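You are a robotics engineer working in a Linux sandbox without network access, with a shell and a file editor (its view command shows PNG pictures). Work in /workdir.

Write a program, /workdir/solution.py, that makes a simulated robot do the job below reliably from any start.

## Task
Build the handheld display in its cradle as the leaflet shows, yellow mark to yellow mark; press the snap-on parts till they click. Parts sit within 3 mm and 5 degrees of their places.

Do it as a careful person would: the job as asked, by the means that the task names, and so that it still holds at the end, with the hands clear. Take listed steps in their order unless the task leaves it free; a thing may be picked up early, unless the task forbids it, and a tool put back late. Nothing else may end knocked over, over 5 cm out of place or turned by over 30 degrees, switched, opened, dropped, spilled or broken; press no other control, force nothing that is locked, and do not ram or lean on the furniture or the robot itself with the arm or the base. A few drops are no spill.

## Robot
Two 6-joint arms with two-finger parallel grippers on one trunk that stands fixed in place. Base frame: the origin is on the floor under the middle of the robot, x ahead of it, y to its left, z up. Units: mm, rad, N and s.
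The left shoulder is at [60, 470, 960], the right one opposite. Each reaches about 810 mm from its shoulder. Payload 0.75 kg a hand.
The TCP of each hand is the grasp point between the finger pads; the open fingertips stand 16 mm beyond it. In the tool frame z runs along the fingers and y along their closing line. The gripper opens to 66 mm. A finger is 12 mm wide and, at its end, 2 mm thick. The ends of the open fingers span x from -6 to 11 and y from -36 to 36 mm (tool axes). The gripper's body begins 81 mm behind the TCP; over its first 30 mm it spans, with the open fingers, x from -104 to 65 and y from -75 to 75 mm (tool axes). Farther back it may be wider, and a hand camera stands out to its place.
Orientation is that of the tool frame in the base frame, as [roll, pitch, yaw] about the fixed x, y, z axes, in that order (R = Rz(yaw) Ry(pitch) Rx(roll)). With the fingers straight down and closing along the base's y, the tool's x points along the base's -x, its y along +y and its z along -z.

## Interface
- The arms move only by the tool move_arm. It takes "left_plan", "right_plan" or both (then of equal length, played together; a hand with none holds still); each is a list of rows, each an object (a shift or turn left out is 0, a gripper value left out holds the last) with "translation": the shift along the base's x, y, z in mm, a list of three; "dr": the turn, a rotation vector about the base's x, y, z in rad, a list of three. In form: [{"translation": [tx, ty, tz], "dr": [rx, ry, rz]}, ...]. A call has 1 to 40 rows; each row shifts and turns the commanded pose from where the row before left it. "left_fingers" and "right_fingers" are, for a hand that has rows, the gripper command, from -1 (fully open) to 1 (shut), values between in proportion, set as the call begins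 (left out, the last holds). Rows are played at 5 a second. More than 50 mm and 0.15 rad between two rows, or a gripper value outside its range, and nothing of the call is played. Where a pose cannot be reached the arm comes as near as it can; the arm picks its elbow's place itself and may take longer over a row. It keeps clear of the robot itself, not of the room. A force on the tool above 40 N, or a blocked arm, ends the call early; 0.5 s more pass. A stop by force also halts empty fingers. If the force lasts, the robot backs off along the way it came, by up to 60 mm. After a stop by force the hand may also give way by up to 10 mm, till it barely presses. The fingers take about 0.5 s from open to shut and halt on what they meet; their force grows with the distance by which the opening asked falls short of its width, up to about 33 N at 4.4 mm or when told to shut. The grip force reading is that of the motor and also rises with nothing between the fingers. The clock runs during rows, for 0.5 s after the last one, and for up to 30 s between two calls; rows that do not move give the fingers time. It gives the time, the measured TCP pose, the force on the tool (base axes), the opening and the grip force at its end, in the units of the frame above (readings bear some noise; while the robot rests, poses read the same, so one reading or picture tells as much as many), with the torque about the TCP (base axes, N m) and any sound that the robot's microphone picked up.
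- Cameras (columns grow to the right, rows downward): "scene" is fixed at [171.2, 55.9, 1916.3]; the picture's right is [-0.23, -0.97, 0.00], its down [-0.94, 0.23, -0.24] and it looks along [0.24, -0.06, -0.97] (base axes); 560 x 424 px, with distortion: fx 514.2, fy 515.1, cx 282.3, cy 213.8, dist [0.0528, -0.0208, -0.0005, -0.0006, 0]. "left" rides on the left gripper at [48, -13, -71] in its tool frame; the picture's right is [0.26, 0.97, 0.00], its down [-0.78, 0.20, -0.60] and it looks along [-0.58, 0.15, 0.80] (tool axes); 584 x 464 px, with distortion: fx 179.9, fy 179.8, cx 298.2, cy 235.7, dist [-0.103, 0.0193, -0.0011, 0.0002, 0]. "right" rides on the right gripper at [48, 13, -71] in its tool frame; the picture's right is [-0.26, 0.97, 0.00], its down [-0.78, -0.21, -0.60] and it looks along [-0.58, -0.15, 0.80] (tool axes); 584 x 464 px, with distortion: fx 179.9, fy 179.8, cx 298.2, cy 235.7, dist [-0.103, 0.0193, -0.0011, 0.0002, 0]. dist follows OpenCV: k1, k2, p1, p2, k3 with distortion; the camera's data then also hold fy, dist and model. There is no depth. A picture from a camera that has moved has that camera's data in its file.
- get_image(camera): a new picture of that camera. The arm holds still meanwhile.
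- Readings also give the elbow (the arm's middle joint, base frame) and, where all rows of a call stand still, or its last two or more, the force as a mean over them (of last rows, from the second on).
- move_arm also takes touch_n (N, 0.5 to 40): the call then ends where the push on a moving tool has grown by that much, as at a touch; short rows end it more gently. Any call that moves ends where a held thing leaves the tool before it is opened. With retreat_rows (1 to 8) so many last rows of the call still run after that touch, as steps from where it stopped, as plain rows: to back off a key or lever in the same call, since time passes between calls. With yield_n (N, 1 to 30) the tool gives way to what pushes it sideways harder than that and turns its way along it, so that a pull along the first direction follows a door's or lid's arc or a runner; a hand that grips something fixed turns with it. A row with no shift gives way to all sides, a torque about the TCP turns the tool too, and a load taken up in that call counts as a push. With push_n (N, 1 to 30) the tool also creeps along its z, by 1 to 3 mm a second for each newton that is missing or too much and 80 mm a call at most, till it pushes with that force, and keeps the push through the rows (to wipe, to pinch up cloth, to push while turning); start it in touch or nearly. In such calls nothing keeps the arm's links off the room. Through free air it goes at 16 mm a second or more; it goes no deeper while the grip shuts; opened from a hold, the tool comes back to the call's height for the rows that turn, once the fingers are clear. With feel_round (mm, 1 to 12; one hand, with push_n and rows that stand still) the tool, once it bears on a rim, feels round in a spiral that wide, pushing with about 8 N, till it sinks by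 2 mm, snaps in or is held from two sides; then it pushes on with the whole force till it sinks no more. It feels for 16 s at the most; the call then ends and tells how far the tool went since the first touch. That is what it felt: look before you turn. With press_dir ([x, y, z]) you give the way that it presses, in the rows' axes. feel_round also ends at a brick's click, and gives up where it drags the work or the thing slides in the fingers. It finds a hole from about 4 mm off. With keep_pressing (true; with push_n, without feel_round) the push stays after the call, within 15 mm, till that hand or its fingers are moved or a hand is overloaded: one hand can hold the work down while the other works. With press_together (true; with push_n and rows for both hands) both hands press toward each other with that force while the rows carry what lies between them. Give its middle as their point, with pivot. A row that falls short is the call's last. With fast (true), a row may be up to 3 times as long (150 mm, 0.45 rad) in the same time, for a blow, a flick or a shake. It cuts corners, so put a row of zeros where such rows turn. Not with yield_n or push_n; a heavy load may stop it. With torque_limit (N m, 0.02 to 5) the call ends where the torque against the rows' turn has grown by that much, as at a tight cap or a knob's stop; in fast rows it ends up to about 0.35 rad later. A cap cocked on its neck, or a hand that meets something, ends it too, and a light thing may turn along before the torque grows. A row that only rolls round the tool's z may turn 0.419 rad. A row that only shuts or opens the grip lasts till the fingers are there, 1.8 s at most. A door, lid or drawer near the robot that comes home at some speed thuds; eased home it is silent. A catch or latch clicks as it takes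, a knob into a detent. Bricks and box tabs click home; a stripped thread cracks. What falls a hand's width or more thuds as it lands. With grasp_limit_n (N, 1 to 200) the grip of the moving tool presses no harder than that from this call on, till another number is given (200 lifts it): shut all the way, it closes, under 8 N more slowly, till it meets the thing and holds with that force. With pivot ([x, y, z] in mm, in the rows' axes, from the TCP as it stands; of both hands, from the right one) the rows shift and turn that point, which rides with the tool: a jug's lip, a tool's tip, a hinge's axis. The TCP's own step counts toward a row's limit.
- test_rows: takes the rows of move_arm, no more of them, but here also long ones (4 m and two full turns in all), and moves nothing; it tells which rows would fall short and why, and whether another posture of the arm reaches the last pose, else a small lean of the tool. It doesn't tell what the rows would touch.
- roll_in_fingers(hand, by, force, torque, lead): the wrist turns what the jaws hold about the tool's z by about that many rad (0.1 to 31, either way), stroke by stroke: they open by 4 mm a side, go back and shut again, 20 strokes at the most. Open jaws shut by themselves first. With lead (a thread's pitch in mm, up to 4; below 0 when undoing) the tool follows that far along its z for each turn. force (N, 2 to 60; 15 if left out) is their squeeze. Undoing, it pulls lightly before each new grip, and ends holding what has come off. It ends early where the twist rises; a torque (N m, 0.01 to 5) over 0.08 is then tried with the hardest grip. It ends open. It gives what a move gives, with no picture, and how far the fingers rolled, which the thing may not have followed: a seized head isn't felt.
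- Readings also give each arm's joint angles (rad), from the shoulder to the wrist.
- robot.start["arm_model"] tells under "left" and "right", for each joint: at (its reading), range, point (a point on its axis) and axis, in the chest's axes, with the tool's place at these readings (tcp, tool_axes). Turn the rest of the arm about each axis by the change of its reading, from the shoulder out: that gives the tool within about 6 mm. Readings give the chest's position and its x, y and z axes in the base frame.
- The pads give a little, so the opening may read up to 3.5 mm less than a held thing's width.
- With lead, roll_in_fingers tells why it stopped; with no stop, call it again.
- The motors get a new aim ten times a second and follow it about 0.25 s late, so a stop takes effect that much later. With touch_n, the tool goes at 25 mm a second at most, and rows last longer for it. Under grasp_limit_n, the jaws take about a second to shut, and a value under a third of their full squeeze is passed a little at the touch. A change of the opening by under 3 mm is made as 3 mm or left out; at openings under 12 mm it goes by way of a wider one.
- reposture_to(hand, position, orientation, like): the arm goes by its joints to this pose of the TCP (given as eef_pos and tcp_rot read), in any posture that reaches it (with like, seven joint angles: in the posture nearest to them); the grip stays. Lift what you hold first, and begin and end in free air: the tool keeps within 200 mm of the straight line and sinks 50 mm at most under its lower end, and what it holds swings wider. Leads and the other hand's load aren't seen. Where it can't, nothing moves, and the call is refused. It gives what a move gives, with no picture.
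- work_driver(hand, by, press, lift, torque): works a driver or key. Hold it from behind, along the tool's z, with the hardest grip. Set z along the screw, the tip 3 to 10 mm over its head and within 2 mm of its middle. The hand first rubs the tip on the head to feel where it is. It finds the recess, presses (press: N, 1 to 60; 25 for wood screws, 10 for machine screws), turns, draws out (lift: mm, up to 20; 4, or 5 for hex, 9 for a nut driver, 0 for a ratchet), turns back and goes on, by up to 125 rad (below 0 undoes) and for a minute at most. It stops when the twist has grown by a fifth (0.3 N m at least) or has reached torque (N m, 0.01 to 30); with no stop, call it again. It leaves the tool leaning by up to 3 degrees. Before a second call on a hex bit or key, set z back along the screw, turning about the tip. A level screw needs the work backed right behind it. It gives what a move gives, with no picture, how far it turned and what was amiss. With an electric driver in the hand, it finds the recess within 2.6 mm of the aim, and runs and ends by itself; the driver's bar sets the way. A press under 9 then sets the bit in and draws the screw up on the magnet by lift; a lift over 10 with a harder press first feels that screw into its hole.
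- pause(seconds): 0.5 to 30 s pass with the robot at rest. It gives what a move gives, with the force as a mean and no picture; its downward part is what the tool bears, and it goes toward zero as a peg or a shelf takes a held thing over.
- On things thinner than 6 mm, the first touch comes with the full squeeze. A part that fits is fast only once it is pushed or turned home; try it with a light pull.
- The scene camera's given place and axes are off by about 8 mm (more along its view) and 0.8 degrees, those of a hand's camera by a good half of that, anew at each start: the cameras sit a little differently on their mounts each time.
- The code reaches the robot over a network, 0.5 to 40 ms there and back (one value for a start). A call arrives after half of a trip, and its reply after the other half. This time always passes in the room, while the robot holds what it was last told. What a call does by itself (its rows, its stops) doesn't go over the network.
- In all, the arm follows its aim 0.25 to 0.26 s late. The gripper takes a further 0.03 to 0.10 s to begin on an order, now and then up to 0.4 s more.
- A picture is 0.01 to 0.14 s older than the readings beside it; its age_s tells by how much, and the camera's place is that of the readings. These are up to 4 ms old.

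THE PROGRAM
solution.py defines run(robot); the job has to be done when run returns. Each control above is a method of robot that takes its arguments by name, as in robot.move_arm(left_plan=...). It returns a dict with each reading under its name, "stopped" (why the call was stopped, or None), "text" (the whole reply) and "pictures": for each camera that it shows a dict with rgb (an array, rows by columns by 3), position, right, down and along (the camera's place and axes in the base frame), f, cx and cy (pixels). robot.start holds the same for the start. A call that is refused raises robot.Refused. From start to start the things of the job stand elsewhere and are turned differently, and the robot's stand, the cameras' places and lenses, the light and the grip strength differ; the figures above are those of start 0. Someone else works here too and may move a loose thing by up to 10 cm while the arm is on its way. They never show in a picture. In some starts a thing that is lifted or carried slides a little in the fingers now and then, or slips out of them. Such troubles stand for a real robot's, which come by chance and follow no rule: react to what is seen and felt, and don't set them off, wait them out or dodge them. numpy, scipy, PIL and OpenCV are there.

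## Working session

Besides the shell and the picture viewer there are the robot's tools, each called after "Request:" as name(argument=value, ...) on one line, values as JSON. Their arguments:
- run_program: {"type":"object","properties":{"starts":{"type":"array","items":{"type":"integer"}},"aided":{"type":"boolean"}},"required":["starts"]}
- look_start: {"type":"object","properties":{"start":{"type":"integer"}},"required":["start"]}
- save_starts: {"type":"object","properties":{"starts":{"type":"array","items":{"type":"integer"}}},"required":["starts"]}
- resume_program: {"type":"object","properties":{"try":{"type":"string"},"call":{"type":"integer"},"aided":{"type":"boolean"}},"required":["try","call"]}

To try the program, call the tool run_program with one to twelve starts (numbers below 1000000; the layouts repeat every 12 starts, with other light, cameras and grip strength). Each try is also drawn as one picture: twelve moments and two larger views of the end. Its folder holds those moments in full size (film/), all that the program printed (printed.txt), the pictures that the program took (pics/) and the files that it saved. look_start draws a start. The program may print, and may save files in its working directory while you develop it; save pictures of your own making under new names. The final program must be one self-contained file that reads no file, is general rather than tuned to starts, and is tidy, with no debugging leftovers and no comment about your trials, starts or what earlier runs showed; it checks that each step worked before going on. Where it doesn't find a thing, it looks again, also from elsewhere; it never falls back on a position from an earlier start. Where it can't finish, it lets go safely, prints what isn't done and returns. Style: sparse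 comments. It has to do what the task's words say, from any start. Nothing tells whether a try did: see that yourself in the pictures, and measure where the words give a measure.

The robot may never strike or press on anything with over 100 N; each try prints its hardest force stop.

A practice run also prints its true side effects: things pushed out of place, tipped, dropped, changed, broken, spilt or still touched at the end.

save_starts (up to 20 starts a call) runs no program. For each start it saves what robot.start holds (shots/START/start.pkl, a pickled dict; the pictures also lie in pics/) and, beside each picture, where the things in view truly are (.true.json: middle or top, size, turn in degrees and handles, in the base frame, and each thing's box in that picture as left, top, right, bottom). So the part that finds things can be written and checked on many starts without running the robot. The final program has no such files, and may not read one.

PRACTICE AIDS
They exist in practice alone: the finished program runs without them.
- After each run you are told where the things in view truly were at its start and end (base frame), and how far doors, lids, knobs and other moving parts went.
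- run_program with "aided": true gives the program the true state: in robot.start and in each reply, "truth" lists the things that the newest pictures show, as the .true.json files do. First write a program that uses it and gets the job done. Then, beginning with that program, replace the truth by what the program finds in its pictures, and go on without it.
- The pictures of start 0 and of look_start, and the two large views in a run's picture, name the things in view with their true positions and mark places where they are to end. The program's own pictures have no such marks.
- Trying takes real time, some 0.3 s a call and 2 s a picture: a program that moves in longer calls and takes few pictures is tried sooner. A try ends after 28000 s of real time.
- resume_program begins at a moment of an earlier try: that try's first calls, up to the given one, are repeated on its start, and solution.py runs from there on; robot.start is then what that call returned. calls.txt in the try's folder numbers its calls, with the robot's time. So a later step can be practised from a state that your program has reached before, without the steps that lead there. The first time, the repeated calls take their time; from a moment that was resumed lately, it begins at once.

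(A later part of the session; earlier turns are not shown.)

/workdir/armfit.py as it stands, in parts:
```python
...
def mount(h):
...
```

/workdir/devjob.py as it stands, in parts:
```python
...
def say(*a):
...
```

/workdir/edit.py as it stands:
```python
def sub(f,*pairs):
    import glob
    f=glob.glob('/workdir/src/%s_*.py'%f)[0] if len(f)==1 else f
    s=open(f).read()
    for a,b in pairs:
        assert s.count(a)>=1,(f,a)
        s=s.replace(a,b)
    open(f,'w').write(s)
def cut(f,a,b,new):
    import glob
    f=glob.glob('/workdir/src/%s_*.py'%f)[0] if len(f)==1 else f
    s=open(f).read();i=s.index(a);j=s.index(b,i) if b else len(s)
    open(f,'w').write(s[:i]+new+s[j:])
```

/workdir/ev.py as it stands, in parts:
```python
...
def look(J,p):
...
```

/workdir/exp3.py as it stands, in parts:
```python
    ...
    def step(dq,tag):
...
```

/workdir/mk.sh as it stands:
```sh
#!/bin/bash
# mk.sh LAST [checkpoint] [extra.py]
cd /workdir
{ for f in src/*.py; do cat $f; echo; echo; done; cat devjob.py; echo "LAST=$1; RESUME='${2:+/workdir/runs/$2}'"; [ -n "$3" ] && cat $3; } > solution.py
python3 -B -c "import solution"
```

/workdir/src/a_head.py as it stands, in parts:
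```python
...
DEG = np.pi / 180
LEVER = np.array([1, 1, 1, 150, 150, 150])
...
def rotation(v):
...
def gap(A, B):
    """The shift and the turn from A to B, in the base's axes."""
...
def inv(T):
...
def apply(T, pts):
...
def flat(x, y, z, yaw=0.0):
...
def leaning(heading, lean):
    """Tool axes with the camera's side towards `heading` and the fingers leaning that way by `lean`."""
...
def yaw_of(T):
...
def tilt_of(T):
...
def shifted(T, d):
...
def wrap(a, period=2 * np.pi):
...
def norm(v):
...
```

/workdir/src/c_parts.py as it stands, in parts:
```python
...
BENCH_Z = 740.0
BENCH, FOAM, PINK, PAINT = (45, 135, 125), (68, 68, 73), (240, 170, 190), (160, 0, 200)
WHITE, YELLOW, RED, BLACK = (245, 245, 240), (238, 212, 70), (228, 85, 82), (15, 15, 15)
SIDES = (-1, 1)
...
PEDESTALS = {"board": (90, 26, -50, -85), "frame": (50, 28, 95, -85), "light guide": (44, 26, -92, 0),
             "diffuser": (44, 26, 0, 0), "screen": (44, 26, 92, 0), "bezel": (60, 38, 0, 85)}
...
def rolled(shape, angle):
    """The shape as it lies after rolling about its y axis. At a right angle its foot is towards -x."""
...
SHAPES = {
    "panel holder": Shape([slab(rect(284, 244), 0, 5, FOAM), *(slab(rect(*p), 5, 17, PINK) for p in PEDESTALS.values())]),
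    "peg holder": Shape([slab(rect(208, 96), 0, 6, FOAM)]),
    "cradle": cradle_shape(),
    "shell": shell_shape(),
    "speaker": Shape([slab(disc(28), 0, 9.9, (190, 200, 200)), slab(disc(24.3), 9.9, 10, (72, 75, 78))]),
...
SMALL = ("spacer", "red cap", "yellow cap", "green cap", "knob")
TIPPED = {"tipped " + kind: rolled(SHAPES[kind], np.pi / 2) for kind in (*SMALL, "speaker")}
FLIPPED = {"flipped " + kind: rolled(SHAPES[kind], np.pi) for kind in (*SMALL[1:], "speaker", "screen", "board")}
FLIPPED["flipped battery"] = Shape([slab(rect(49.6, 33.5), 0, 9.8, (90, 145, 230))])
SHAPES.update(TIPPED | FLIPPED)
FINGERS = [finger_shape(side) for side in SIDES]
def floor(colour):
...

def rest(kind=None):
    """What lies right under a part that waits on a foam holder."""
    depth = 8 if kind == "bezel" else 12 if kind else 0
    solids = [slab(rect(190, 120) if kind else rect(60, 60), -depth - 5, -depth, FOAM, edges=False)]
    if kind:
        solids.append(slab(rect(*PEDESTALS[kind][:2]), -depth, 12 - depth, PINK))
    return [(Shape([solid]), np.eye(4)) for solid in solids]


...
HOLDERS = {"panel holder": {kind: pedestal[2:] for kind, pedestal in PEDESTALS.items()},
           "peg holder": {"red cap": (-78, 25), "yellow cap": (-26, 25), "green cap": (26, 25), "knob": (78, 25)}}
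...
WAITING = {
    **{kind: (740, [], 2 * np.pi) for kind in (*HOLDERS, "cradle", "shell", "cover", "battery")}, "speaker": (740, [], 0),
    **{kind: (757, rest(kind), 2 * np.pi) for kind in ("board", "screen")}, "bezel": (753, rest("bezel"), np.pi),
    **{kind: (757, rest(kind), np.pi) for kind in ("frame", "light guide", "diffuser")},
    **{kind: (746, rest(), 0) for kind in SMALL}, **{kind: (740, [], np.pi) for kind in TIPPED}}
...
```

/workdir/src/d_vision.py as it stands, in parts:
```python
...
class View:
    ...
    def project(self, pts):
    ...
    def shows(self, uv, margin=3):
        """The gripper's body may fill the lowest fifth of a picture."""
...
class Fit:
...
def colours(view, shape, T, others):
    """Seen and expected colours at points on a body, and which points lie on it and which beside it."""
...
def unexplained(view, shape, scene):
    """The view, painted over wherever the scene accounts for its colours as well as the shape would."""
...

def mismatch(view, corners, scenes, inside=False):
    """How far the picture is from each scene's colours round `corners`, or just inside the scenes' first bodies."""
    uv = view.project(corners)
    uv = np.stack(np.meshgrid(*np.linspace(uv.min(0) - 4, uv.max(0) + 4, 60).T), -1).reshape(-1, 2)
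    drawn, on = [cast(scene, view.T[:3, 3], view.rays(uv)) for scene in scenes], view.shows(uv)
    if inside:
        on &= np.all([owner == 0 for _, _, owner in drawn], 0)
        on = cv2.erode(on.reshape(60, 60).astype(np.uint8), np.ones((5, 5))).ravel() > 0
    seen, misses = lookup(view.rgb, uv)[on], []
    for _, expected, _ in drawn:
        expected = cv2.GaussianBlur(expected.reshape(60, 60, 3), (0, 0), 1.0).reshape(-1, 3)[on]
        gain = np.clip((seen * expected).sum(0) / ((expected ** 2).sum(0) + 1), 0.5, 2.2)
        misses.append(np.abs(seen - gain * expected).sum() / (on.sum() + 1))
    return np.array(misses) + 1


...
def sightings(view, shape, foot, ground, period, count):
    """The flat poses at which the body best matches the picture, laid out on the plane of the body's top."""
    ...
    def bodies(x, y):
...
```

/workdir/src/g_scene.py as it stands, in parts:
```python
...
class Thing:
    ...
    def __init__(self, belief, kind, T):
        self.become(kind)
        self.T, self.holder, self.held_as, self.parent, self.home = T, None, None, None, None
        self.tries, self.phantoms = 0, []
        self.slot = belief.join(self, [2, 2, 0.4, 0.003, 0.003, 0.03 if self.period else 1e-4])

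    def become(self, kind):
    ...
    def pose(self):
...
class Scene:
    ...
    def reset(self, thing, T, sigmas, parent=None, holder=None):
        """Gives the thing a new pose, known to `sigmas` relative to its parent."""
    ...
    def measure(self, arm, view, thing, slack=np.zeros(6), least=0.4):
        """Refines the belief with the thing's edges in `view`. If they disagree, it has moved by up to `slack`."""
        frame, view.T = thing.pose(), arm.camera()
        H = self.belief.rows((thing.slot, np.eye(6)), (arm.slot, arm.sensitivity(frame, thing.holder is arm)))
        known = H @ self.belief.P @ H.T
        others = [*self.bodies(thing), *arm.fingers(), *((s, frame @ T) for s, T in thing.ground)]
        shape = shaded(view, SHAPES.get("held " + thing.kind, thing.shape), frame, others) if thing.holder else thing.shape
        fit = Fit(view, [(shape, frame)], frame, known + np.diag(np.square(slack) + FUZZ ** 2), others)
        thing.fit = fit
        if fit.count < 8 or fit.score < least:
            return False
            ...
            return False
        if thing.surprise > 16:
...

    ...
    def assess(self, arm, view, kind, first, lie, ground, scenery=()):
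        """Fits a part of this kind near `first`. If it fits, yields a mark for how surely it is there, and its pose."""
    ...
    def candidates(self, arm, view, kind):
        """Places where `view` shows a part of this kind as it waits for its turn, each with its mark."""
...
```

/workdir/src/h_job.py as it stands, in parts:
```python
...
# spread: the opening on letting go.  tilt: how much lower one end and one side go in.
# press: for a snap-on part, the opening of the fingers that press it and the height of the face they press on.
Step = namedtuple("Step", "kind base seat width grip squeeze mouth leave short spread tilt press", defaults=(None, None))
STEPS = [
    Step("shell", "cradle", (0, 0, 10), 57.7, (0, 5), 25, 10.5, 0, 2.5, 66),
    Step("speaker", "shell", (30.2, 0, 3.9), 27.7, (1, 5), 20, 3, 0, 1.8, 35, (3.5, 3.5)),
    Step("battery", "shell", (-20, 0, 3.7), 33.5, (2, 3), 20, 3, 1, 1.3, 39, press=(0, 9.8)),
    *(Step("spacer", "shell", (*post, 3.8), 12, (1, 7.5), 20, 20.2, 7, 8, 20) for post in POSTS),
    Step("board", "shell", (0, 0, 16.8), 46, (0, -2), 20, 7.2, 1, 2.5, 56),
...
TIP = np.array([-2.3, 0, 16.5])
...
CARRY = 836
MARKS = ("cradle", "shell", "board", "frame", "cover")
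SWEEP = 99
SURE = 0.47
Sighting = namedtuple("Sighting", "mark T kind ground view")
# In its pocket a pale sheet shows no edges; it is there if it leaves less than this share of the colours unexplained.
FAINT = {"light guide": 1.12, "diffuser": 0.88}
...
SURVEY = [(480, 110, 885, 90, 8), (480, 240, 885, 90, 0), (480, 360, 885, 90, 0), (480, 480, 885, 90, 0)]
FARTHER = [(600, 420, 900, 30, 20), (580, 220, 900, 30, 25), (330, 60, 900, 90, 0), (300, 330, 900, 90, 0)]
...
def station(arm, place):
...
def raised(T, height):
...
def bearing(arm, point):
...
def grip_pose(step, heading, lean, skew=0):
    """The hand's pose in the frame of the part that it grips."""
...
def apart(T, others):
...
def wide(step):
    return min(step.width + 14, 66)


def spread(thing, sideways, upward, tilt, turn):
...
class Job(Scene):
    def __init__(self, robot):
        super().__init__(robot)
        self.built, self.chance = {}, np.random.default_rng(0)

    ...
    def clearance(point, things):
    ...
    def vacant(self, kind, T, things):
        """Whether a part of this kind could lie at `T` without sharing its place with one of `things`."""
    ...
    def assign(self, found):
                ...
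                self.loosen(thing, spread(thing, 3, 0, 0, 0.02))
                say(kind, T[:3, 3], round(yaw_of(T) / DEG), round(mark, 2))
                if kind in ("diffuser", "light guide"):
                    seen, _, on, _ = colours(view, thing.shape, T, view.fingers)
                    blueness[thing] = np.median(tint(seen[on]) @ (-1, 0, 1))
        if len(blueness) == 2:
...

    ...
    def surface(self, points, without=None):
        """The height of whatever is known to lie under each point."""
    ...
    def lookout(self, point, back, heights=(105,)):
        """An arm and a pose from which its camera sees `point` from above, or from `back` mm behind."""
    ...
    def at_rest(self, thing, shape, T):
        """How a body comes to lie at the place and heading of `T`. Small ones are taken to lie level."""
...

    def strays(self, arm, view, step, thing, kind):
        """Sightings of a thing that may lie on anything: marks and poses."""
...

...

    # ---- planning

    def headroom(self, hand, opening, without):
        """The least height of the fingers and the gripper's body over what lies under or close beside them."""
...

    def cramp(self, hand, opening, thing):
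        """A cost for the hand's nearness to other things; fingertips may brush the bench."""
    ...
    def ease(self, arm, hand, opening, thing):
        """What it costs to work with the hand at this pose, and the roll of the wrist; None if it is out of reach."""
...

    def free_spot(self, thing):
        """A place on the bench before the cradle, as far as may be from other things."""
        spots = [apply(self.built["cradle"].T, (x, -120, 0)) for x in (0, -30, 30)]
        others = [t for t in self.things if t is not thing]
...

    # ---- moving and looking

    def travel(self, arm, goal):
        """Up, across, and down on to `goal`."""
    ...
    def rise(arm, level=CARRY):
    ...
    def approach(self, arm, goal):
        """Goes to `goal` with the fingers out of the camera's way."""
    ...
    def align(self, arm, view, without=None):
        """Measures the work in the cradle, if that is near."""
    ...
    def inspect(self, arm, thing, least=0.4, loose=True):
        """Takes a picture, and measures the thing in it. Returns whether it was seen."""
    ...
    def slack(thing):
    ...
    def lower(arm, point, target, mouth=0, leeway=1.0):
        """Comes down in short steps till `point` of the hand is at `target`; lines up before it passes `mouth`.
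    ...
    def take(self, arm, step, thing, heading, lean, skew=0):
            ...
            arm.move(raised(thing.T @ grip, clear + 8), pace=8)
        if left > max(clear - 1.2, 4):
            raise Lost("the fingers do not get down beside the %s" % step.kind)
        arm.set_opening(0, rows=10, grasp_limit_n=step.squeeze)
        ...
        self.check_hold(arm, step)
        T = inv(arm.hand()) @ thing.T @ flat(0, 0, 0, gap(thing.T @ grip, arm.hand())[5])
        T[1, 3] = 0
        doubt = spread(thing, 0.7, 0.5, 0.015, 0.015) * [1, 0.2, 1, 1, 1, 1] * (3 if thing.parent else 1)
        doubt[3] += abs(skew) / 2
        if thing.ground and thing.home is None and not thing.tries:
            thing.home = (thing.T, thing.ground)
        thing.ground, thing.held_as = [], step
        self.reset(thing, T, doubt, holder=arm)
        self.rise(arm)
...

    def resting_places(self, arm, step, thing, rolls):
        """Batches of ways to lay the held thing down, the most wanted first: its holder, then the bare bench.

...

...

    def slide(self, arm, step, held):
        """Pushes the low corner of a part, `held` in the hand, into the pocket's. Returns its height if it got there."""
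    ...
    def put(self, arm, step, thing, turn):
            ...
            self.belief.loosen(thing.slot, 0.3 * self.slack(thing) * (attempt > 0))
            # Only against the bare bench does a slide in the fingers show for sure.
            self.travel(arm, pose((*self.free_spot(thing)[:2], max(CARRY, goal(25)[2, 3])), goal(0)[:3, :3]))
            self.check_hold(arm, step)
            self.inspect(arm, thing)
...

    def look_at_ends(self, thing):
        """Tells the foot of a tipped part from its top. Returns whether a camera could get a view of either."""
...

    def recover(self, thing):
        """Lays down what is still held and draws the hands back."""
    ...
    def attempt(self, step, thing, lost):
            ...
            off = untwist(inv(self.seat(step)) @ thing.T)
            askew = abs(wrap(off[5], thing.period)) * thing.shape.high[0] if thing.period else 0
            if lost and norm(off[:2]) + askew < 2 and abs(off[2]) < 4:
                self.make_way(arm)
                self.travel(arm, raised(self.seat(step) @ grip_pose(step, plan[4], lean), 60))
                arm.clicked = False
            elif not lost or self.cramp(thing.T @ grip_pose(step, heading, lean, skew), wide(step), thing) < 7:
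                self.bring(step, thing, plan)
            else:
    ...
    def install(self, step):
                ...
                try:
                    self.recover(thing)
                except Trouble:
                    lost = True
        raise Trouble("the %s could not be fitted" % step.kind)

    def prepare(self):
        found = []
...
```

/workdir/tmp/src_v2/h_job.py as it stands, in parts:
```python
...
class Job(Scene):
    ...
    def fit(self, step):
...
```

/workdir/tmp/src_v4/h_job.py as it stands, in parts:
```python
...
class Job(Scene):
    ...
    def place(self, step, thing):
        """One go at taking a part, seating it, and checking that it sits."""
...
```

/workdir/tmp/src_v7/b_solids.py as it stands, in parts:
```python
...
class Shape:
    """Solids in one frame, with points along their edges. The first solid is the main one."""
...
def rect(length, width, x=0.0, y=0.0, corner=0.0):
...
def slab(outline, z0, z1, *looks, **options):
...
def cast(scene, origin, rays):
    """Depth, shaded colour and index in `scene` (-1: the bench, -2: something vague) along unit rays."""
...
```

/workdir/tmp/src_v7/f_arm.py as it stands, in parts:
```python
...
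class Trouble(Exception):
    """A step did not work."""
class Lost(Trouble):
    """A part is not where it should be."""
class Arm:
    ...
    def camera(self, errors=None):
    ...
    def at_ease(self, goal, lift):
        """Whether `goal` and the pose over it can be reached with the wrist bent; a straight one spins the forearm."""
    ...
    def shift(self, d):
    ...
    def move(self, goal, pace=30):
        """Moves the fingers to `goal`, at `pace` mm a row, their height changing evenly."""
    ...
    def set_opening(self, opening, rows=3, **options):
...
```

```bash
cd /workdir && python3 - <<'E'
from edit import *
sub('c',('''FLIPPED = {"flipped " + kind: rolled(SHAPES[kind], np.pi) for kind in (*SMALL[1:], "speaker", "screen", "board")}
FLIPPED["flipped battery"] = Shape([slab(rect(49.6, 33.5), 0, 9.8, (90, 145, 230))])
''','''TWO_FACED = (*SMALL[1:], "battery")
FLIPPED = {"flipped " + kind: rolled(SHAPES[kind], np.pi) for kind in (*TWO_FACED, "speaker", "screen", "board")}
'''),
('''def rest(kind=None):''','''SHADOW = (Shape([slab(rect(2000, 2000), -1, 0.05, np.multiply(BENCH, 0.65), edges=False)]), flat(0, 0, BENCH_Z))


def rest(kind=None):'''))
sub('d',('''def mismatch(view''','''def standing_out(view, painted, shape, T, others):
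    """How much more of a body is left unpainted than of its surroundings."""
    seen, _, on, beside = colours(view, shape, T, others)
    left = norm(colours(painted, shape, T, others)[0] - PAINT) / (norm(seen - PAINT) + 1)
    return left[on].sum() / (on.sum() + 1) - 1.5 * left[beside].sum() / (beside.sum() + 1)


def mismatch(view'''))
sub('g',('''        self.T, self.holder, self.held_as, self.parent, self.home = T, None, None, None, None
        self.tries, self.phantoms = 0, []
''','''        self.T, self.holder, self.held_as, self.parent, self.home = T, None, None, None, None
        self.tries, self.strayed, self.doubted = 0, False, []
'''),
('''*((s, frame @ T) for s, T in thing.ground)]
        shape = shaded''','''*((s, frame @ T) for s, T in thing.ground)]
        others += [SHADOW] * (thing.strayed and not thing.holder)
        shape = shaded'''))
sub('h',('''# press: for a snap-on part, the opening of the fingers that press it and the height of the face they press on.
Step = namedtuple("Step", "kind base seat width grip squeeze mouth leave short spread tilt press", defaults=(None, None))
''','''# press: for a snap-on part, the opening of the fingers that press it and the height of the face they press on.
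# room: how much wider than the part the fingers come down.
Step = namedtuple("Step", "kind base seat width grip squeeze mouth leave short spread tilt press room",
                  defaults=(None, None, 14))
'''),
('min(step.width + 14, 66)','min(step.width + step.room, 66)'),
('SURE = 0.47\nSighting = namedtuple("Sighting", "mark T kind ground view")','SURE = 0.55\nSighting = namedtuple("Sighting", "mark T kind")'),
('''                say(kind, T[:3, 3], round(yaw_of(T) / DEG), round(mark, 2))
''','''                say(kind, T[:3, 3], round(yaw_of(T) / DEG), round(mark, 2))
                if kind == "shell":
                    self.spare_place = T
'''),
('self.built, self.chance = {}, np.random.default_rng(0)','self.built, self.spare_place, self.chance = {}, None, np.random.default_rng(0)'))
cut('h','    def strays(','    # ---- planning','''    def strays(self, arm, view, painted, step, thing, kind):
        """Sightings of a thing that may lie on anything: marks and poses."""
        shape, period, scenery, tried = SHAPES[kind], WAITING[kind][2], [*self.bodies(thing), SHADOW], []
        large, work = shape.high[0] > 20, self.built[[name for name in MARKS if name in self.built][-1]].shape.solids[0]
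        for foot, colour in ((2, PAINT), (20, PAINT), (42, PAINT), (0, BENCH), (9, FOAM), (8.5, WHITE),
                             (self.seat(step)[2, 3] - BENCH_Z, work.colour)):
            for seen in sightings(painted if colour is PAINT else view, shape, BENCH_Z + foot, floor(colour), period, 3 - large):
                top = apply(seen, (0, 0, shape.face))
                sight = top - view.T[:3, 3]
                for T in (seen, seen @ flat(0, 0, 0, np.pi))[:1 + (period > np.pi)]:
                    for _ in range(2):
                        T = self.at_rest(thing, shape, T)
                        now = apply(T, (0, 0, shape.face))
                        T = shifted(T, top + sight * (now[2] - top[2]) / sight[2] - now)
                    if all(norm(gap(T, U) * LEVER ** 0.5) > 2 for U in tried):
                        tried.append(T)
                        askew = 0.1 if large else 0.03
                        for mark, U in self.assess(arm, view, kind, T, (2.5, askew, askew), [], scenery):
                            yield mark, U if large else flat(*U[:2, 3], T[2, 3], yaw_of(U))

    def recognise(self, arm, view, step, thing):
        """Sightings of the thing, on whatever and whichever way up it lies; the surest come first."""
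        def unexplained_share(kind, T):
            there, gone = mismatch(view, apply(T, SHAPES[kind].corners), [[(SHAPES[kind], T), *scene], scene])
            return there / gone

        for holder in self.things:
            if holder.kind in HOLDERS and self.clearance(view.T[:3, 3], [holder]) < 60:
                self.measure(arm, view, holder, self.slack(holder), 0.33)
        self.align(arm, view)
        scene, seat, found = [*self.bodies(thing), *view.fingers], self.seat(step), []
        painted, limit = unexplained(view, SHAPES[step.kind], scene), FAINT.get(step.kind, 1.4)
        fits = [(mark, T, step.kind) for mark, T, _ in self.candidates(arm, view, step.kind)]
        for kind in (step.kind, "tipped " + step.kind, "flipped " + step.kind)[:3 - (step.kind in TWO_FACED)]:
            if kind in SHAPES:
                fits += [(mark, T, kind) for mark, T in self.strays(arm, view, painted, step, thing, kind)]
        fits = [fit for fit in fits if self.surface(fit[1][None, :3, 3], thing)[0] < fit[1][2, 3] + 6 or fit[2] in FLIPPED]
        if view.shows(view.project(seat[:3, 3]), 120) and unexplained_share(step.kind, seat) < limit:
            seated = self.assess(arm, view, step.kind, raised(seat, step.leave), (3, 0.02, 0.02), [], self.bodies(thing))
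            fits += [(mark, T, step.kind) for mark, T in seated]
            found += [Sighting(0.28, seat, step.kind)] * (step.kind in FAINT)
        twins = [t for t in self.things if t is not thing and t.kind == step.kind]
        for mark, T, kind in fits:
            if mark > 0.12 and self.vacant(kind, T, twins) and (left := unexplained_share(kind, T)) < limit:
                mark = np.sqrt(mark * max(standing_out(view, painted, SHAPES[kind], T, scene), 0.1))
                mark *= min(1.65 - 0.87 * left, 1) * (0.85 if kind in FLIPPED else 1)
                found.append(Sighting(mark * 0.75 ** sum(not apart(T, [U]) for U in thing.doubted), T, kind))
        say("  sight", [(round(float(m), 2), T[:3, 3].round().tolist(), k) for m, T, k, *_ in sorted(found, key=lambda f: -f[0])[:3]])
        return sorted(found, key=lambda one: -one.mark)

    def closer_looks(self, step, thing, spots):
        """Looks from each spot, and then closely at whatever might be the thing. Yields the surest sighting so far."""
        def sight(arm, goal):
            self.approach(arm, goal)
            return self.recognise(arm, arm.look(), step, thing)

        checked, best = [], Sighting(0, None, None)
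        for spot in spots:
            for hint in sight(*spot)[:6]:
                if hint.mark > max(0.18, best.mark - 0.1) and best.mark < SURE and apart(hint.T, checked):
                    checked.append(hint.T)
                    close = [one for near in self.lookout(hint.T[:3, 3], 20, (50, 70, 105)) for one in sight(*near)]
                    best = max([best, *close], key=lambda one: one.mark)
            yield best

    def find(self, step, thing):
        """Looks for a thing that is not where it was: first near by, then all over the bench."""
        last = np.r_[thing.pose()[:2, 3], BENCH_Z]
        if thing.holder:
            back = (thing.holder.origin - thing.holder.hand()[:3, 3])[:2]
            last[:2] += back * 50 / max(norm(back), 100)
        self.reset(thing, flat(*last[:2], 0), np.zeros(6))
        arms = sorted(self.arms, key=lambda arm: -arm.sign * last[1])
        far = [(arm, station(arm, place)) for arm in arms for place in SURVEY + FARTHER]
        spots = [*self.lookout(last, 45), *self.lookout(last, -45), *(spot for spot in far if spot[0].at_ease(spot[1], 0))]
        for count, best in enumerate(self.closer_looks(step, thing, spots[:SWEEP])):
            if best.mark > max(SURE - 0.03 * count, 0.17):
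                return self.adopt(step, thing, best)
        thing.tries += 2
        raise Lost("the %s is nowhere to be seen" % step.kind)

    def compare(self, arm, thing, kind):
        """How much worse a new picture fits the thing if that is of this kind and turned the other way round."""
        view = arm.look()
        self.measure(arm, view, thing, self.slack(thing))
        view.T, scene = arm.camera(), [*self.bodies(thing), *view.fingers]
        ways = (thing.shape, thing.T), (SHAPES[kind], thing.T @ flat(0, 0, 0, np.pi))
        now, other = mismatch(view, apply(thing.T, thing.shape.corners), [[way, *scene] for way in ways], inside=True)
        say("  compare", thing.kind, kind, round(other / now, 2))
        return other / now

    def adopt(self, step, thing, sighting):
        mark, T, kind = sighting
        say("  adopt", kind, round(mark, 2), T[:3, 3], round(yaw_of(T) / DEG), round(tilt_of(T) / DEG))
        thing.doubted += [T] * bool(mark < SURE)
        thing.become(kind)
        thing.ground, thing.strayed = [], True
        self.reset(thing, T, spread(thing, 2, 2.5, 0.06 if thing.shape.high[0] > 20 else 0.01, 1 / thing.shape.high[0]))
        for arm, goal in self.lookout(T[:3, 3], 20, (50, 70, 105)):
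            self.approach(arm, goal)
            if kind not in TWO_FACED:
                self.inspect(arm, thing)
            elif self.compare(arm, thing, "flipped " + kind) < 1:
                self.turn_round(thing, "flipped " + kind)

    def turn_round(self, thing, kind):
        thing.become(kind)
        self.reset(thing, thing.T @ flat(0, 0, 0, np.pi), spread(thing, 1, 1, 0.01, 0.05))

''')
sub('h',('''        if left > max(clear - 1.2, 4):
''','''        if left > max(clear - 1.2, 4, min(2.5 - self.headroom(thing.T @ grip, arm.opening, thing), clear + 1)):
'''),
('''        T = inv(arm.hand()) @ thing.T @ flat(0, 0, 0, gap(thing.T @ grip, arm.hand())[5])
''','''        squared = wrap(heading, np.pi / 2) * bool(thing.period) + gap(thing.T @ grip, arm.hand())[5]
        T = inv(arm.hand()) @ thing.T @ flat(0, 0, 0, squared)
'''),
('''        if thing.ground and thing.home is None and not thing.tries:
            thing.home = (thing.T, thing.ground)
        thing.ground, thing.held_as = [], step
''','''        thing.ground, thing.doubted, thing.held_as = [], [], step
'''))
cut('h','    def resting_places(','    def slide(','''    def home(self, thing):
        """Where the thing can wait with its edges free, if it has such a place."""
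        for holder in self.things:
            if holder.kind == "panel holder" and thing.kind in PEDESTALS:
                return holder.T @ flat(*HOLDERS[holder.kind][thing.kind], WAITING[thing.kind][0] - BENCH_Z)
        return self.spare_place if thing.kind == "cover" and "shell" in self.built else None

    def resting_places(self, arm, step, thing, rolls):
        """Batches of ways to lay the held thing down, each a cost and the hand's pose: its home, then the bare bench."""
        level, home = thing.T[:3, :3].T, self.home(thing)
        if home is not None:
            yield [(3 * turn * (thing.period > np.pi), home @ flat(0, 0, 0, turn) @ inv(thing.T)) for turn in (0, np.pi)]
        for roll in rolls:
            ways = []
            for turn in np.arange(24) * 15 * DEG:
                T = pose((0, 0, 0), rotation((0, 0, yaw_of(self.seat(step)) + turn)) @ rotation(-roll * level[:, 1]) @ level)
                lowest = np.vstack([apply(T @ thing.T, thing.shape.corners), apply(T, FINGERS[0].pts)])[:, 2].min()
                askew = abs(wrap(turn, thing.period if thing.kind == step.kind else np.pi)) if thing.period or roll else 0
                ways.append((3 * askew, shifted(T, self.free_spot(thing) - (*(T @ thing.T)[:2, 3], lowest))))
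            yield ways

    def put_down(self, arm, step, thing, rolls=(0,)):
        """Lays the held thing down where it is easy to take again, rolled by the first of `rolls` that can be done."""
        for ways in self.resting_places(arm, step, thing, rolls):
            ways = [(cost + norm(gap(hand, arm.hand())[3:]), hand) for cost, hand in ways
                    if arm.at_ease(hand, 90) and self.headroom(raised(hand, 2), wide(step), thing) > 0]
            if ways:
                break
        else:
            raise Trouble("there is no place to put the %s" % step.kind)
        hand = min(ways, key=lambda way: way[0])[1]
        say("  put down", hand[:3, 3], hand[:3, 2])
        if len(rolls) > 1:
            self.rise(arm, CARRY + 40)
            arm.move(raised(hand, 90))
        self.travel(arm, raised(hand, 16))
        if self.lower(arm, TIP, apply(hand, TIP) + (0, 0, 0.7)) > 0.4:
            arm.shift((0, 0, 3))
        arm.set_opening(wide(step), rows=5)
        self.reset(thing, thing.pose(), spread(thing, 2, 1, 0.02, 0.03))
        self.rise(arm)

''')
sub('h',('self.T, self.holder','self.T, self.holder')) if 0 else None
sub('g',('self.parent, self.home = T, None, None, None, None','self.parent = T, None, None, None'))
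sub('h',('''            self.travel(arm, pose((*self.free_spot(thing)[:2], max(CARRY, goal(25)[2, 3])), goal(0)[:3, :3]))
''','''            self.travel(arm, pose((*self.backdrop(thing)[:2], max(CARRY, goal(25)[2, 3])), goal(0)[:3, :3]))
'''),
('''            # Only against the bare bench does a slide in the fingers show for sure.
''',''),
('''    # ---- moving and looking
''','''    def backdrop(self, thing):
        """A place with a plain, dark ground, against which a slide in the fingers shows for sure.

        The diffuser is too thin to be picked off the bench, so it keeps to the straight way.
        """
        if thing.kind == "diffuser" and self.home(thing) is not None:
            way = (self.home(thing) - self.built["cradle"].T)[:3, 3]
            return self.built["cradle"].T[:3, 3] + way * 175 / norm(way)
        return self.free_spot(thing)

    # ---- moving and looking
'''),
('for x in (0, -30, 30)]','for x in (0, -30, 30, -70)]'))
cut('h','    def look_at_ends(','    def recover(','''    def vantage(self, thing, side):
        """An arm and a pose from which its camera has a clear view of one end of a tipped part."""
        middle, ways = apply(thing.T, (0, 0, thing.shape.face / 2)), []
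        for far, arm, turn, lean in product((1, 1.3), self.arms, (-20, 25, 70), (10, 25, 38)):
            eye = apply(thing.T, far * np.array([side * 120, 0, 130]))
            goal = pose(eye, leaning(bearing(arm, eye) - arm.sign * turn * DEG, lean * DEG)) @ pose(-arm.mount[:3, 3])
            x, y, z = apply(inv(goal @ arm.mount), middle) / norm(middle - eye)
            fingers = [(shape, goal @ pose((0, 33 * way, 0))) for way, shape in zip(SIDES, FINGERS)]
            rays = apply(thing.T, 2 * thing.shape.corners) - eye
            if (z > 0.6 and y < 0.45 and (cast(fingers, eye, rays / norm(rays)[:, None])[2] < 0).all()
                    and arm.sign * eye[1] > -150 and arm.at_ease(goal, 20) and self.headroom(goal, 66, thing) > 12):
                ways.append((far - z + (arm.sign * eye[1] < -60), arm, goal))
        return min(ways, key=lambda way: way[0])[1:] if ways else None

    def look_at_ends(self, thing):
        """Tells the foot of a tipped part from its top. Returns whether both could be looked at."""
        views, odds = [self.vantage(thing, side) for side in SIDES], 1
        for arm, goal in views if all(views) else ():
            self.approach(arm, goal)
            odds *= self.compare(arm, thing, thing.kind)
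        if odds < 1:
            self.turn_round(thing, thing.kind)
        return all(views)

    @staticmethod
    def grips(step, thing):
        """Ways to grip a stray: the heading in degrees, the step that holds it so, and how high the gripped sides are."""
        size, top = thing.shape.high, thing.shape.face
        height = step.grip[1] if thing.kind == step.kind else top - 4 if top > 20 and thing.kind in FLIPPED else top / 2 - 3.5
        for heading, room in product(range(0, 360, 90 if thing.period else 15), (14, 6)):
            length, width = size[:2] if heading % 180 == 0 or not thing.period else size[1::-1]
            for back in (3, 0.45 * length, -0.45 * length)[:3 if length > 20 else 1] if width < 30 else ():
                held = step._replace(width=2 * width, grip=(back, height), room=room)
                yield from ((heading + off, held, top) for off in (0, -20, 20)[:3 if thing.kind in TIPPED and room > 6 else 1])
            if thing.kind == "board" and heading % 180 == 0:
                yield heading, step._replace(width=40, grip=(-27 * np.cos(heading * DEG), 3.5), room=room), 12

    def retrieve(self, step, thing):
        """Takes a part by any grip and lays it down in the open, rolled towards upright if the grip allows."""
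        if thing.kind in FLIPPED or thing.kind == "tipped spacer":
            rolling = (0, 180) if thing.period else range(0, 360, 15)
        else:
            rolling = (180,) if thing.kind in TIPPED and self.look_at_ends(thing) else ()
        ways = []
        for (heading, held, top), lean in product(self.grips(step, thing), (12, 24, 32, 38)):
            hand = thing.T @ grip_pose(held, heading * DEG, lean * DEG)
            for arm in self.arms:
                if way := self.ease(arm, hand, wide(held), thing):
                    purchase = top - held.grip[1] + min(self.headroom(hand, wide(held), thing), 0)
                    useful = heading in rolling and lean > 20
                    cost = (way[0] + abs(lean - (38 if useful else 31)) / 6 + abs(held.grip[0]) / 20 + 4 * (not useful)
                            + 4 * np.clip(3.5 - purchase, 0, 8) + 1.5 * (held.room < 14) + 2 * bool(thing.period and heading % 90))
                    ways.append((cost + self.chance.uniform(0, thing.tries), arm, held, heading * DEG, lean * DEG, useful, purchase))
        if not ways:
            raise Trouble("no grip on the %s is within reach" % thing.kind)
        cost, arm, held, heading, lean, useful, purchase = min(ways, key=lambda way: way[0])
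        say("retrieve", thing.kind, arm.side, round(cost, 1), held.width, held.grip, held.room, heading / DEG, lean / DEG, useful, round(purchase, 1))
        if not thing.period:
            thing.T, heading = thing.T @ flat(0, 0, 0, heading), 0
        self.take(arm, held, thing, heading, lean)
        most = 124 if thing.kind in FLIPPED else 88
        self.put_down(arm, held._replace(room=14), thing, np.r_[most:55:-4, 0] * DEG if useful else (0,))

    def shift_cover(self):
        """A spacer can fall in through the waiting cover's window."""
        for cover in self.things:
            if cover.kind == "cover" and not cover.strayed:
                cover.strayed = True
                try:
                    self.retrieve(next(step for step in STEPS if step.kind == "cover"), cover)
                except Trouble:
                    self.recover(cover)
                    self.reset(cover, flat(*cover.pose()[:2, 3], BENCH_Z, yaw_of(cover.pose())), spread(cover, 3, 0, 0, 0.03))

''')
sub('h',('''            elif not lost or self.cramp(thing.T @ grip_pose(step, heading, lean, skew), wide(step), thing) < 7:
''','''            elif not lost or self.headroom(thing.T @ grip_pose(step, heading, lean, skew), wide(step), thing) > sunk:
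'''),
('''            askew = abs(wrap(off[5], thing.period)) * thing.shape.high[0] if thing.period else 0
''','''            askew = abs(wrap(off[5], thing.period)) * thing.shape.high[0] if thing.period else 0
            sunk = min(step.grip[1], 0) - 1 if self.home(thing) is None else -1
'''),
('''                    self.recover(thing)
                except Trouble:
                    lost = True
''','''                    self.recover(thing)
                    if lost and thing.tries > 2 and step.kind == "spacer":
                        self.shift_cover()
                except Trouble:
                    lost = True
'''))
E
./mk.sh 18; grep -n "explains\|tell_apart\|\.home\b\|phantoms" src/*.py; cat exp16.py
```

```text
src/h_job.py:365:        if thing.kind == "diffuser" and self.home(thing) is not None:
src/h_job.py:366:            way = (self.home(thing) - self.built["cradle"].T)[:3, 3]
src/h_job.py:518:        level, home = thing.T[:3, :3].T, self.home(thing)
src/h_job.py:780:            sunk = min(step.grip[1], 0) - 1 if self.home(thing) is None else -1
class Done(Exception): pass
KEY={'knob':'wheel','red cap':'red key','yellow cap':'yellow key','green cap':'green key'}
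def tr(kind): return [t for t in truth(KEY.get(kind,kind))]
def main(job,first):
    odd=int([t for t in job.things if t.kind=='shell'][0].T[0,3]>380)
    for s in STEPS:
        if s.kind in('shell','board','frame'):
            t=copy(job.built['cradle']);t.T=job.seat(s);job.built[s.kind]=t
    class B(dict):
        def __contains__(s,k): return k=='cradle'
    job.built=B(job.built)
    for kind in (('speaker','red cap','screen','bezel','diffuser'),('battery','knob','green cap','spacer','board'))[odd]:
        step=[s for s in STEPS if s.kind==kind][0];state={'n':0}
        def put(arm,step,thing,turn):
            state['n']+=1
            if state['n']>1:
                job.put_down(arm,step,thing)
                if not thing.home:
                    pass
                raise Done
            spot=job.free_spot(thing);out=bearing(arm,spot)
            job.rise(arm,CARRY+40)
            if kind in('diffuser','board'): arm.move(pose((*spot[:2],790),leaning(out-arm.sign*.5,.5)))
            else:
                arm.move(pose((*spot[:2],880),leaning(out-arm.sign*.5+np.pi,-95*DEG)));arm.move(raised(arm.hand(),-50))
            arm.set_opening(66,rows=6);say('DROPPED',kind,tr(kind));job.rise(arm,880);arm.move(station(arm,SURVEY[0]))
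            thing.holder=None;thing.T=flat(*spot)
            raise Lost('harness')
        job.put=put
        try: job.install(step)
        except Done: say('RESULT ok',kind,tr(kind))
        except Trouble as e: say('RESULT FAIL',kind,tr(kind))
        th=[t for t in job.things if t.kind.endswith(kind)][0]
        if not th.home and th.kind==kind:
            try:
                arm,lean,skew,a,b=job.plan(step,th);job.take(arm,step,th,a,lean,skew)
                h=shifted(job.built['cradle'].T,(0,(-20 if kind=='speaker' else 0),9))@inv(th.T)
                h=pose(h[:3,3]*0+(500,-10,775),arm.hand()[:3,:3]);job.travel(arm,h);job.lower(arm,TIP,apply(h,TIP)-(0,0,10));arm.set_opening(wide(step));job.reset(th,th.pose(),spread(th,2,1,.02,.03));job.rise(arm)
            except Exception as e: say('aside',e)
    for arm in job.arms: job.park(arm)
```

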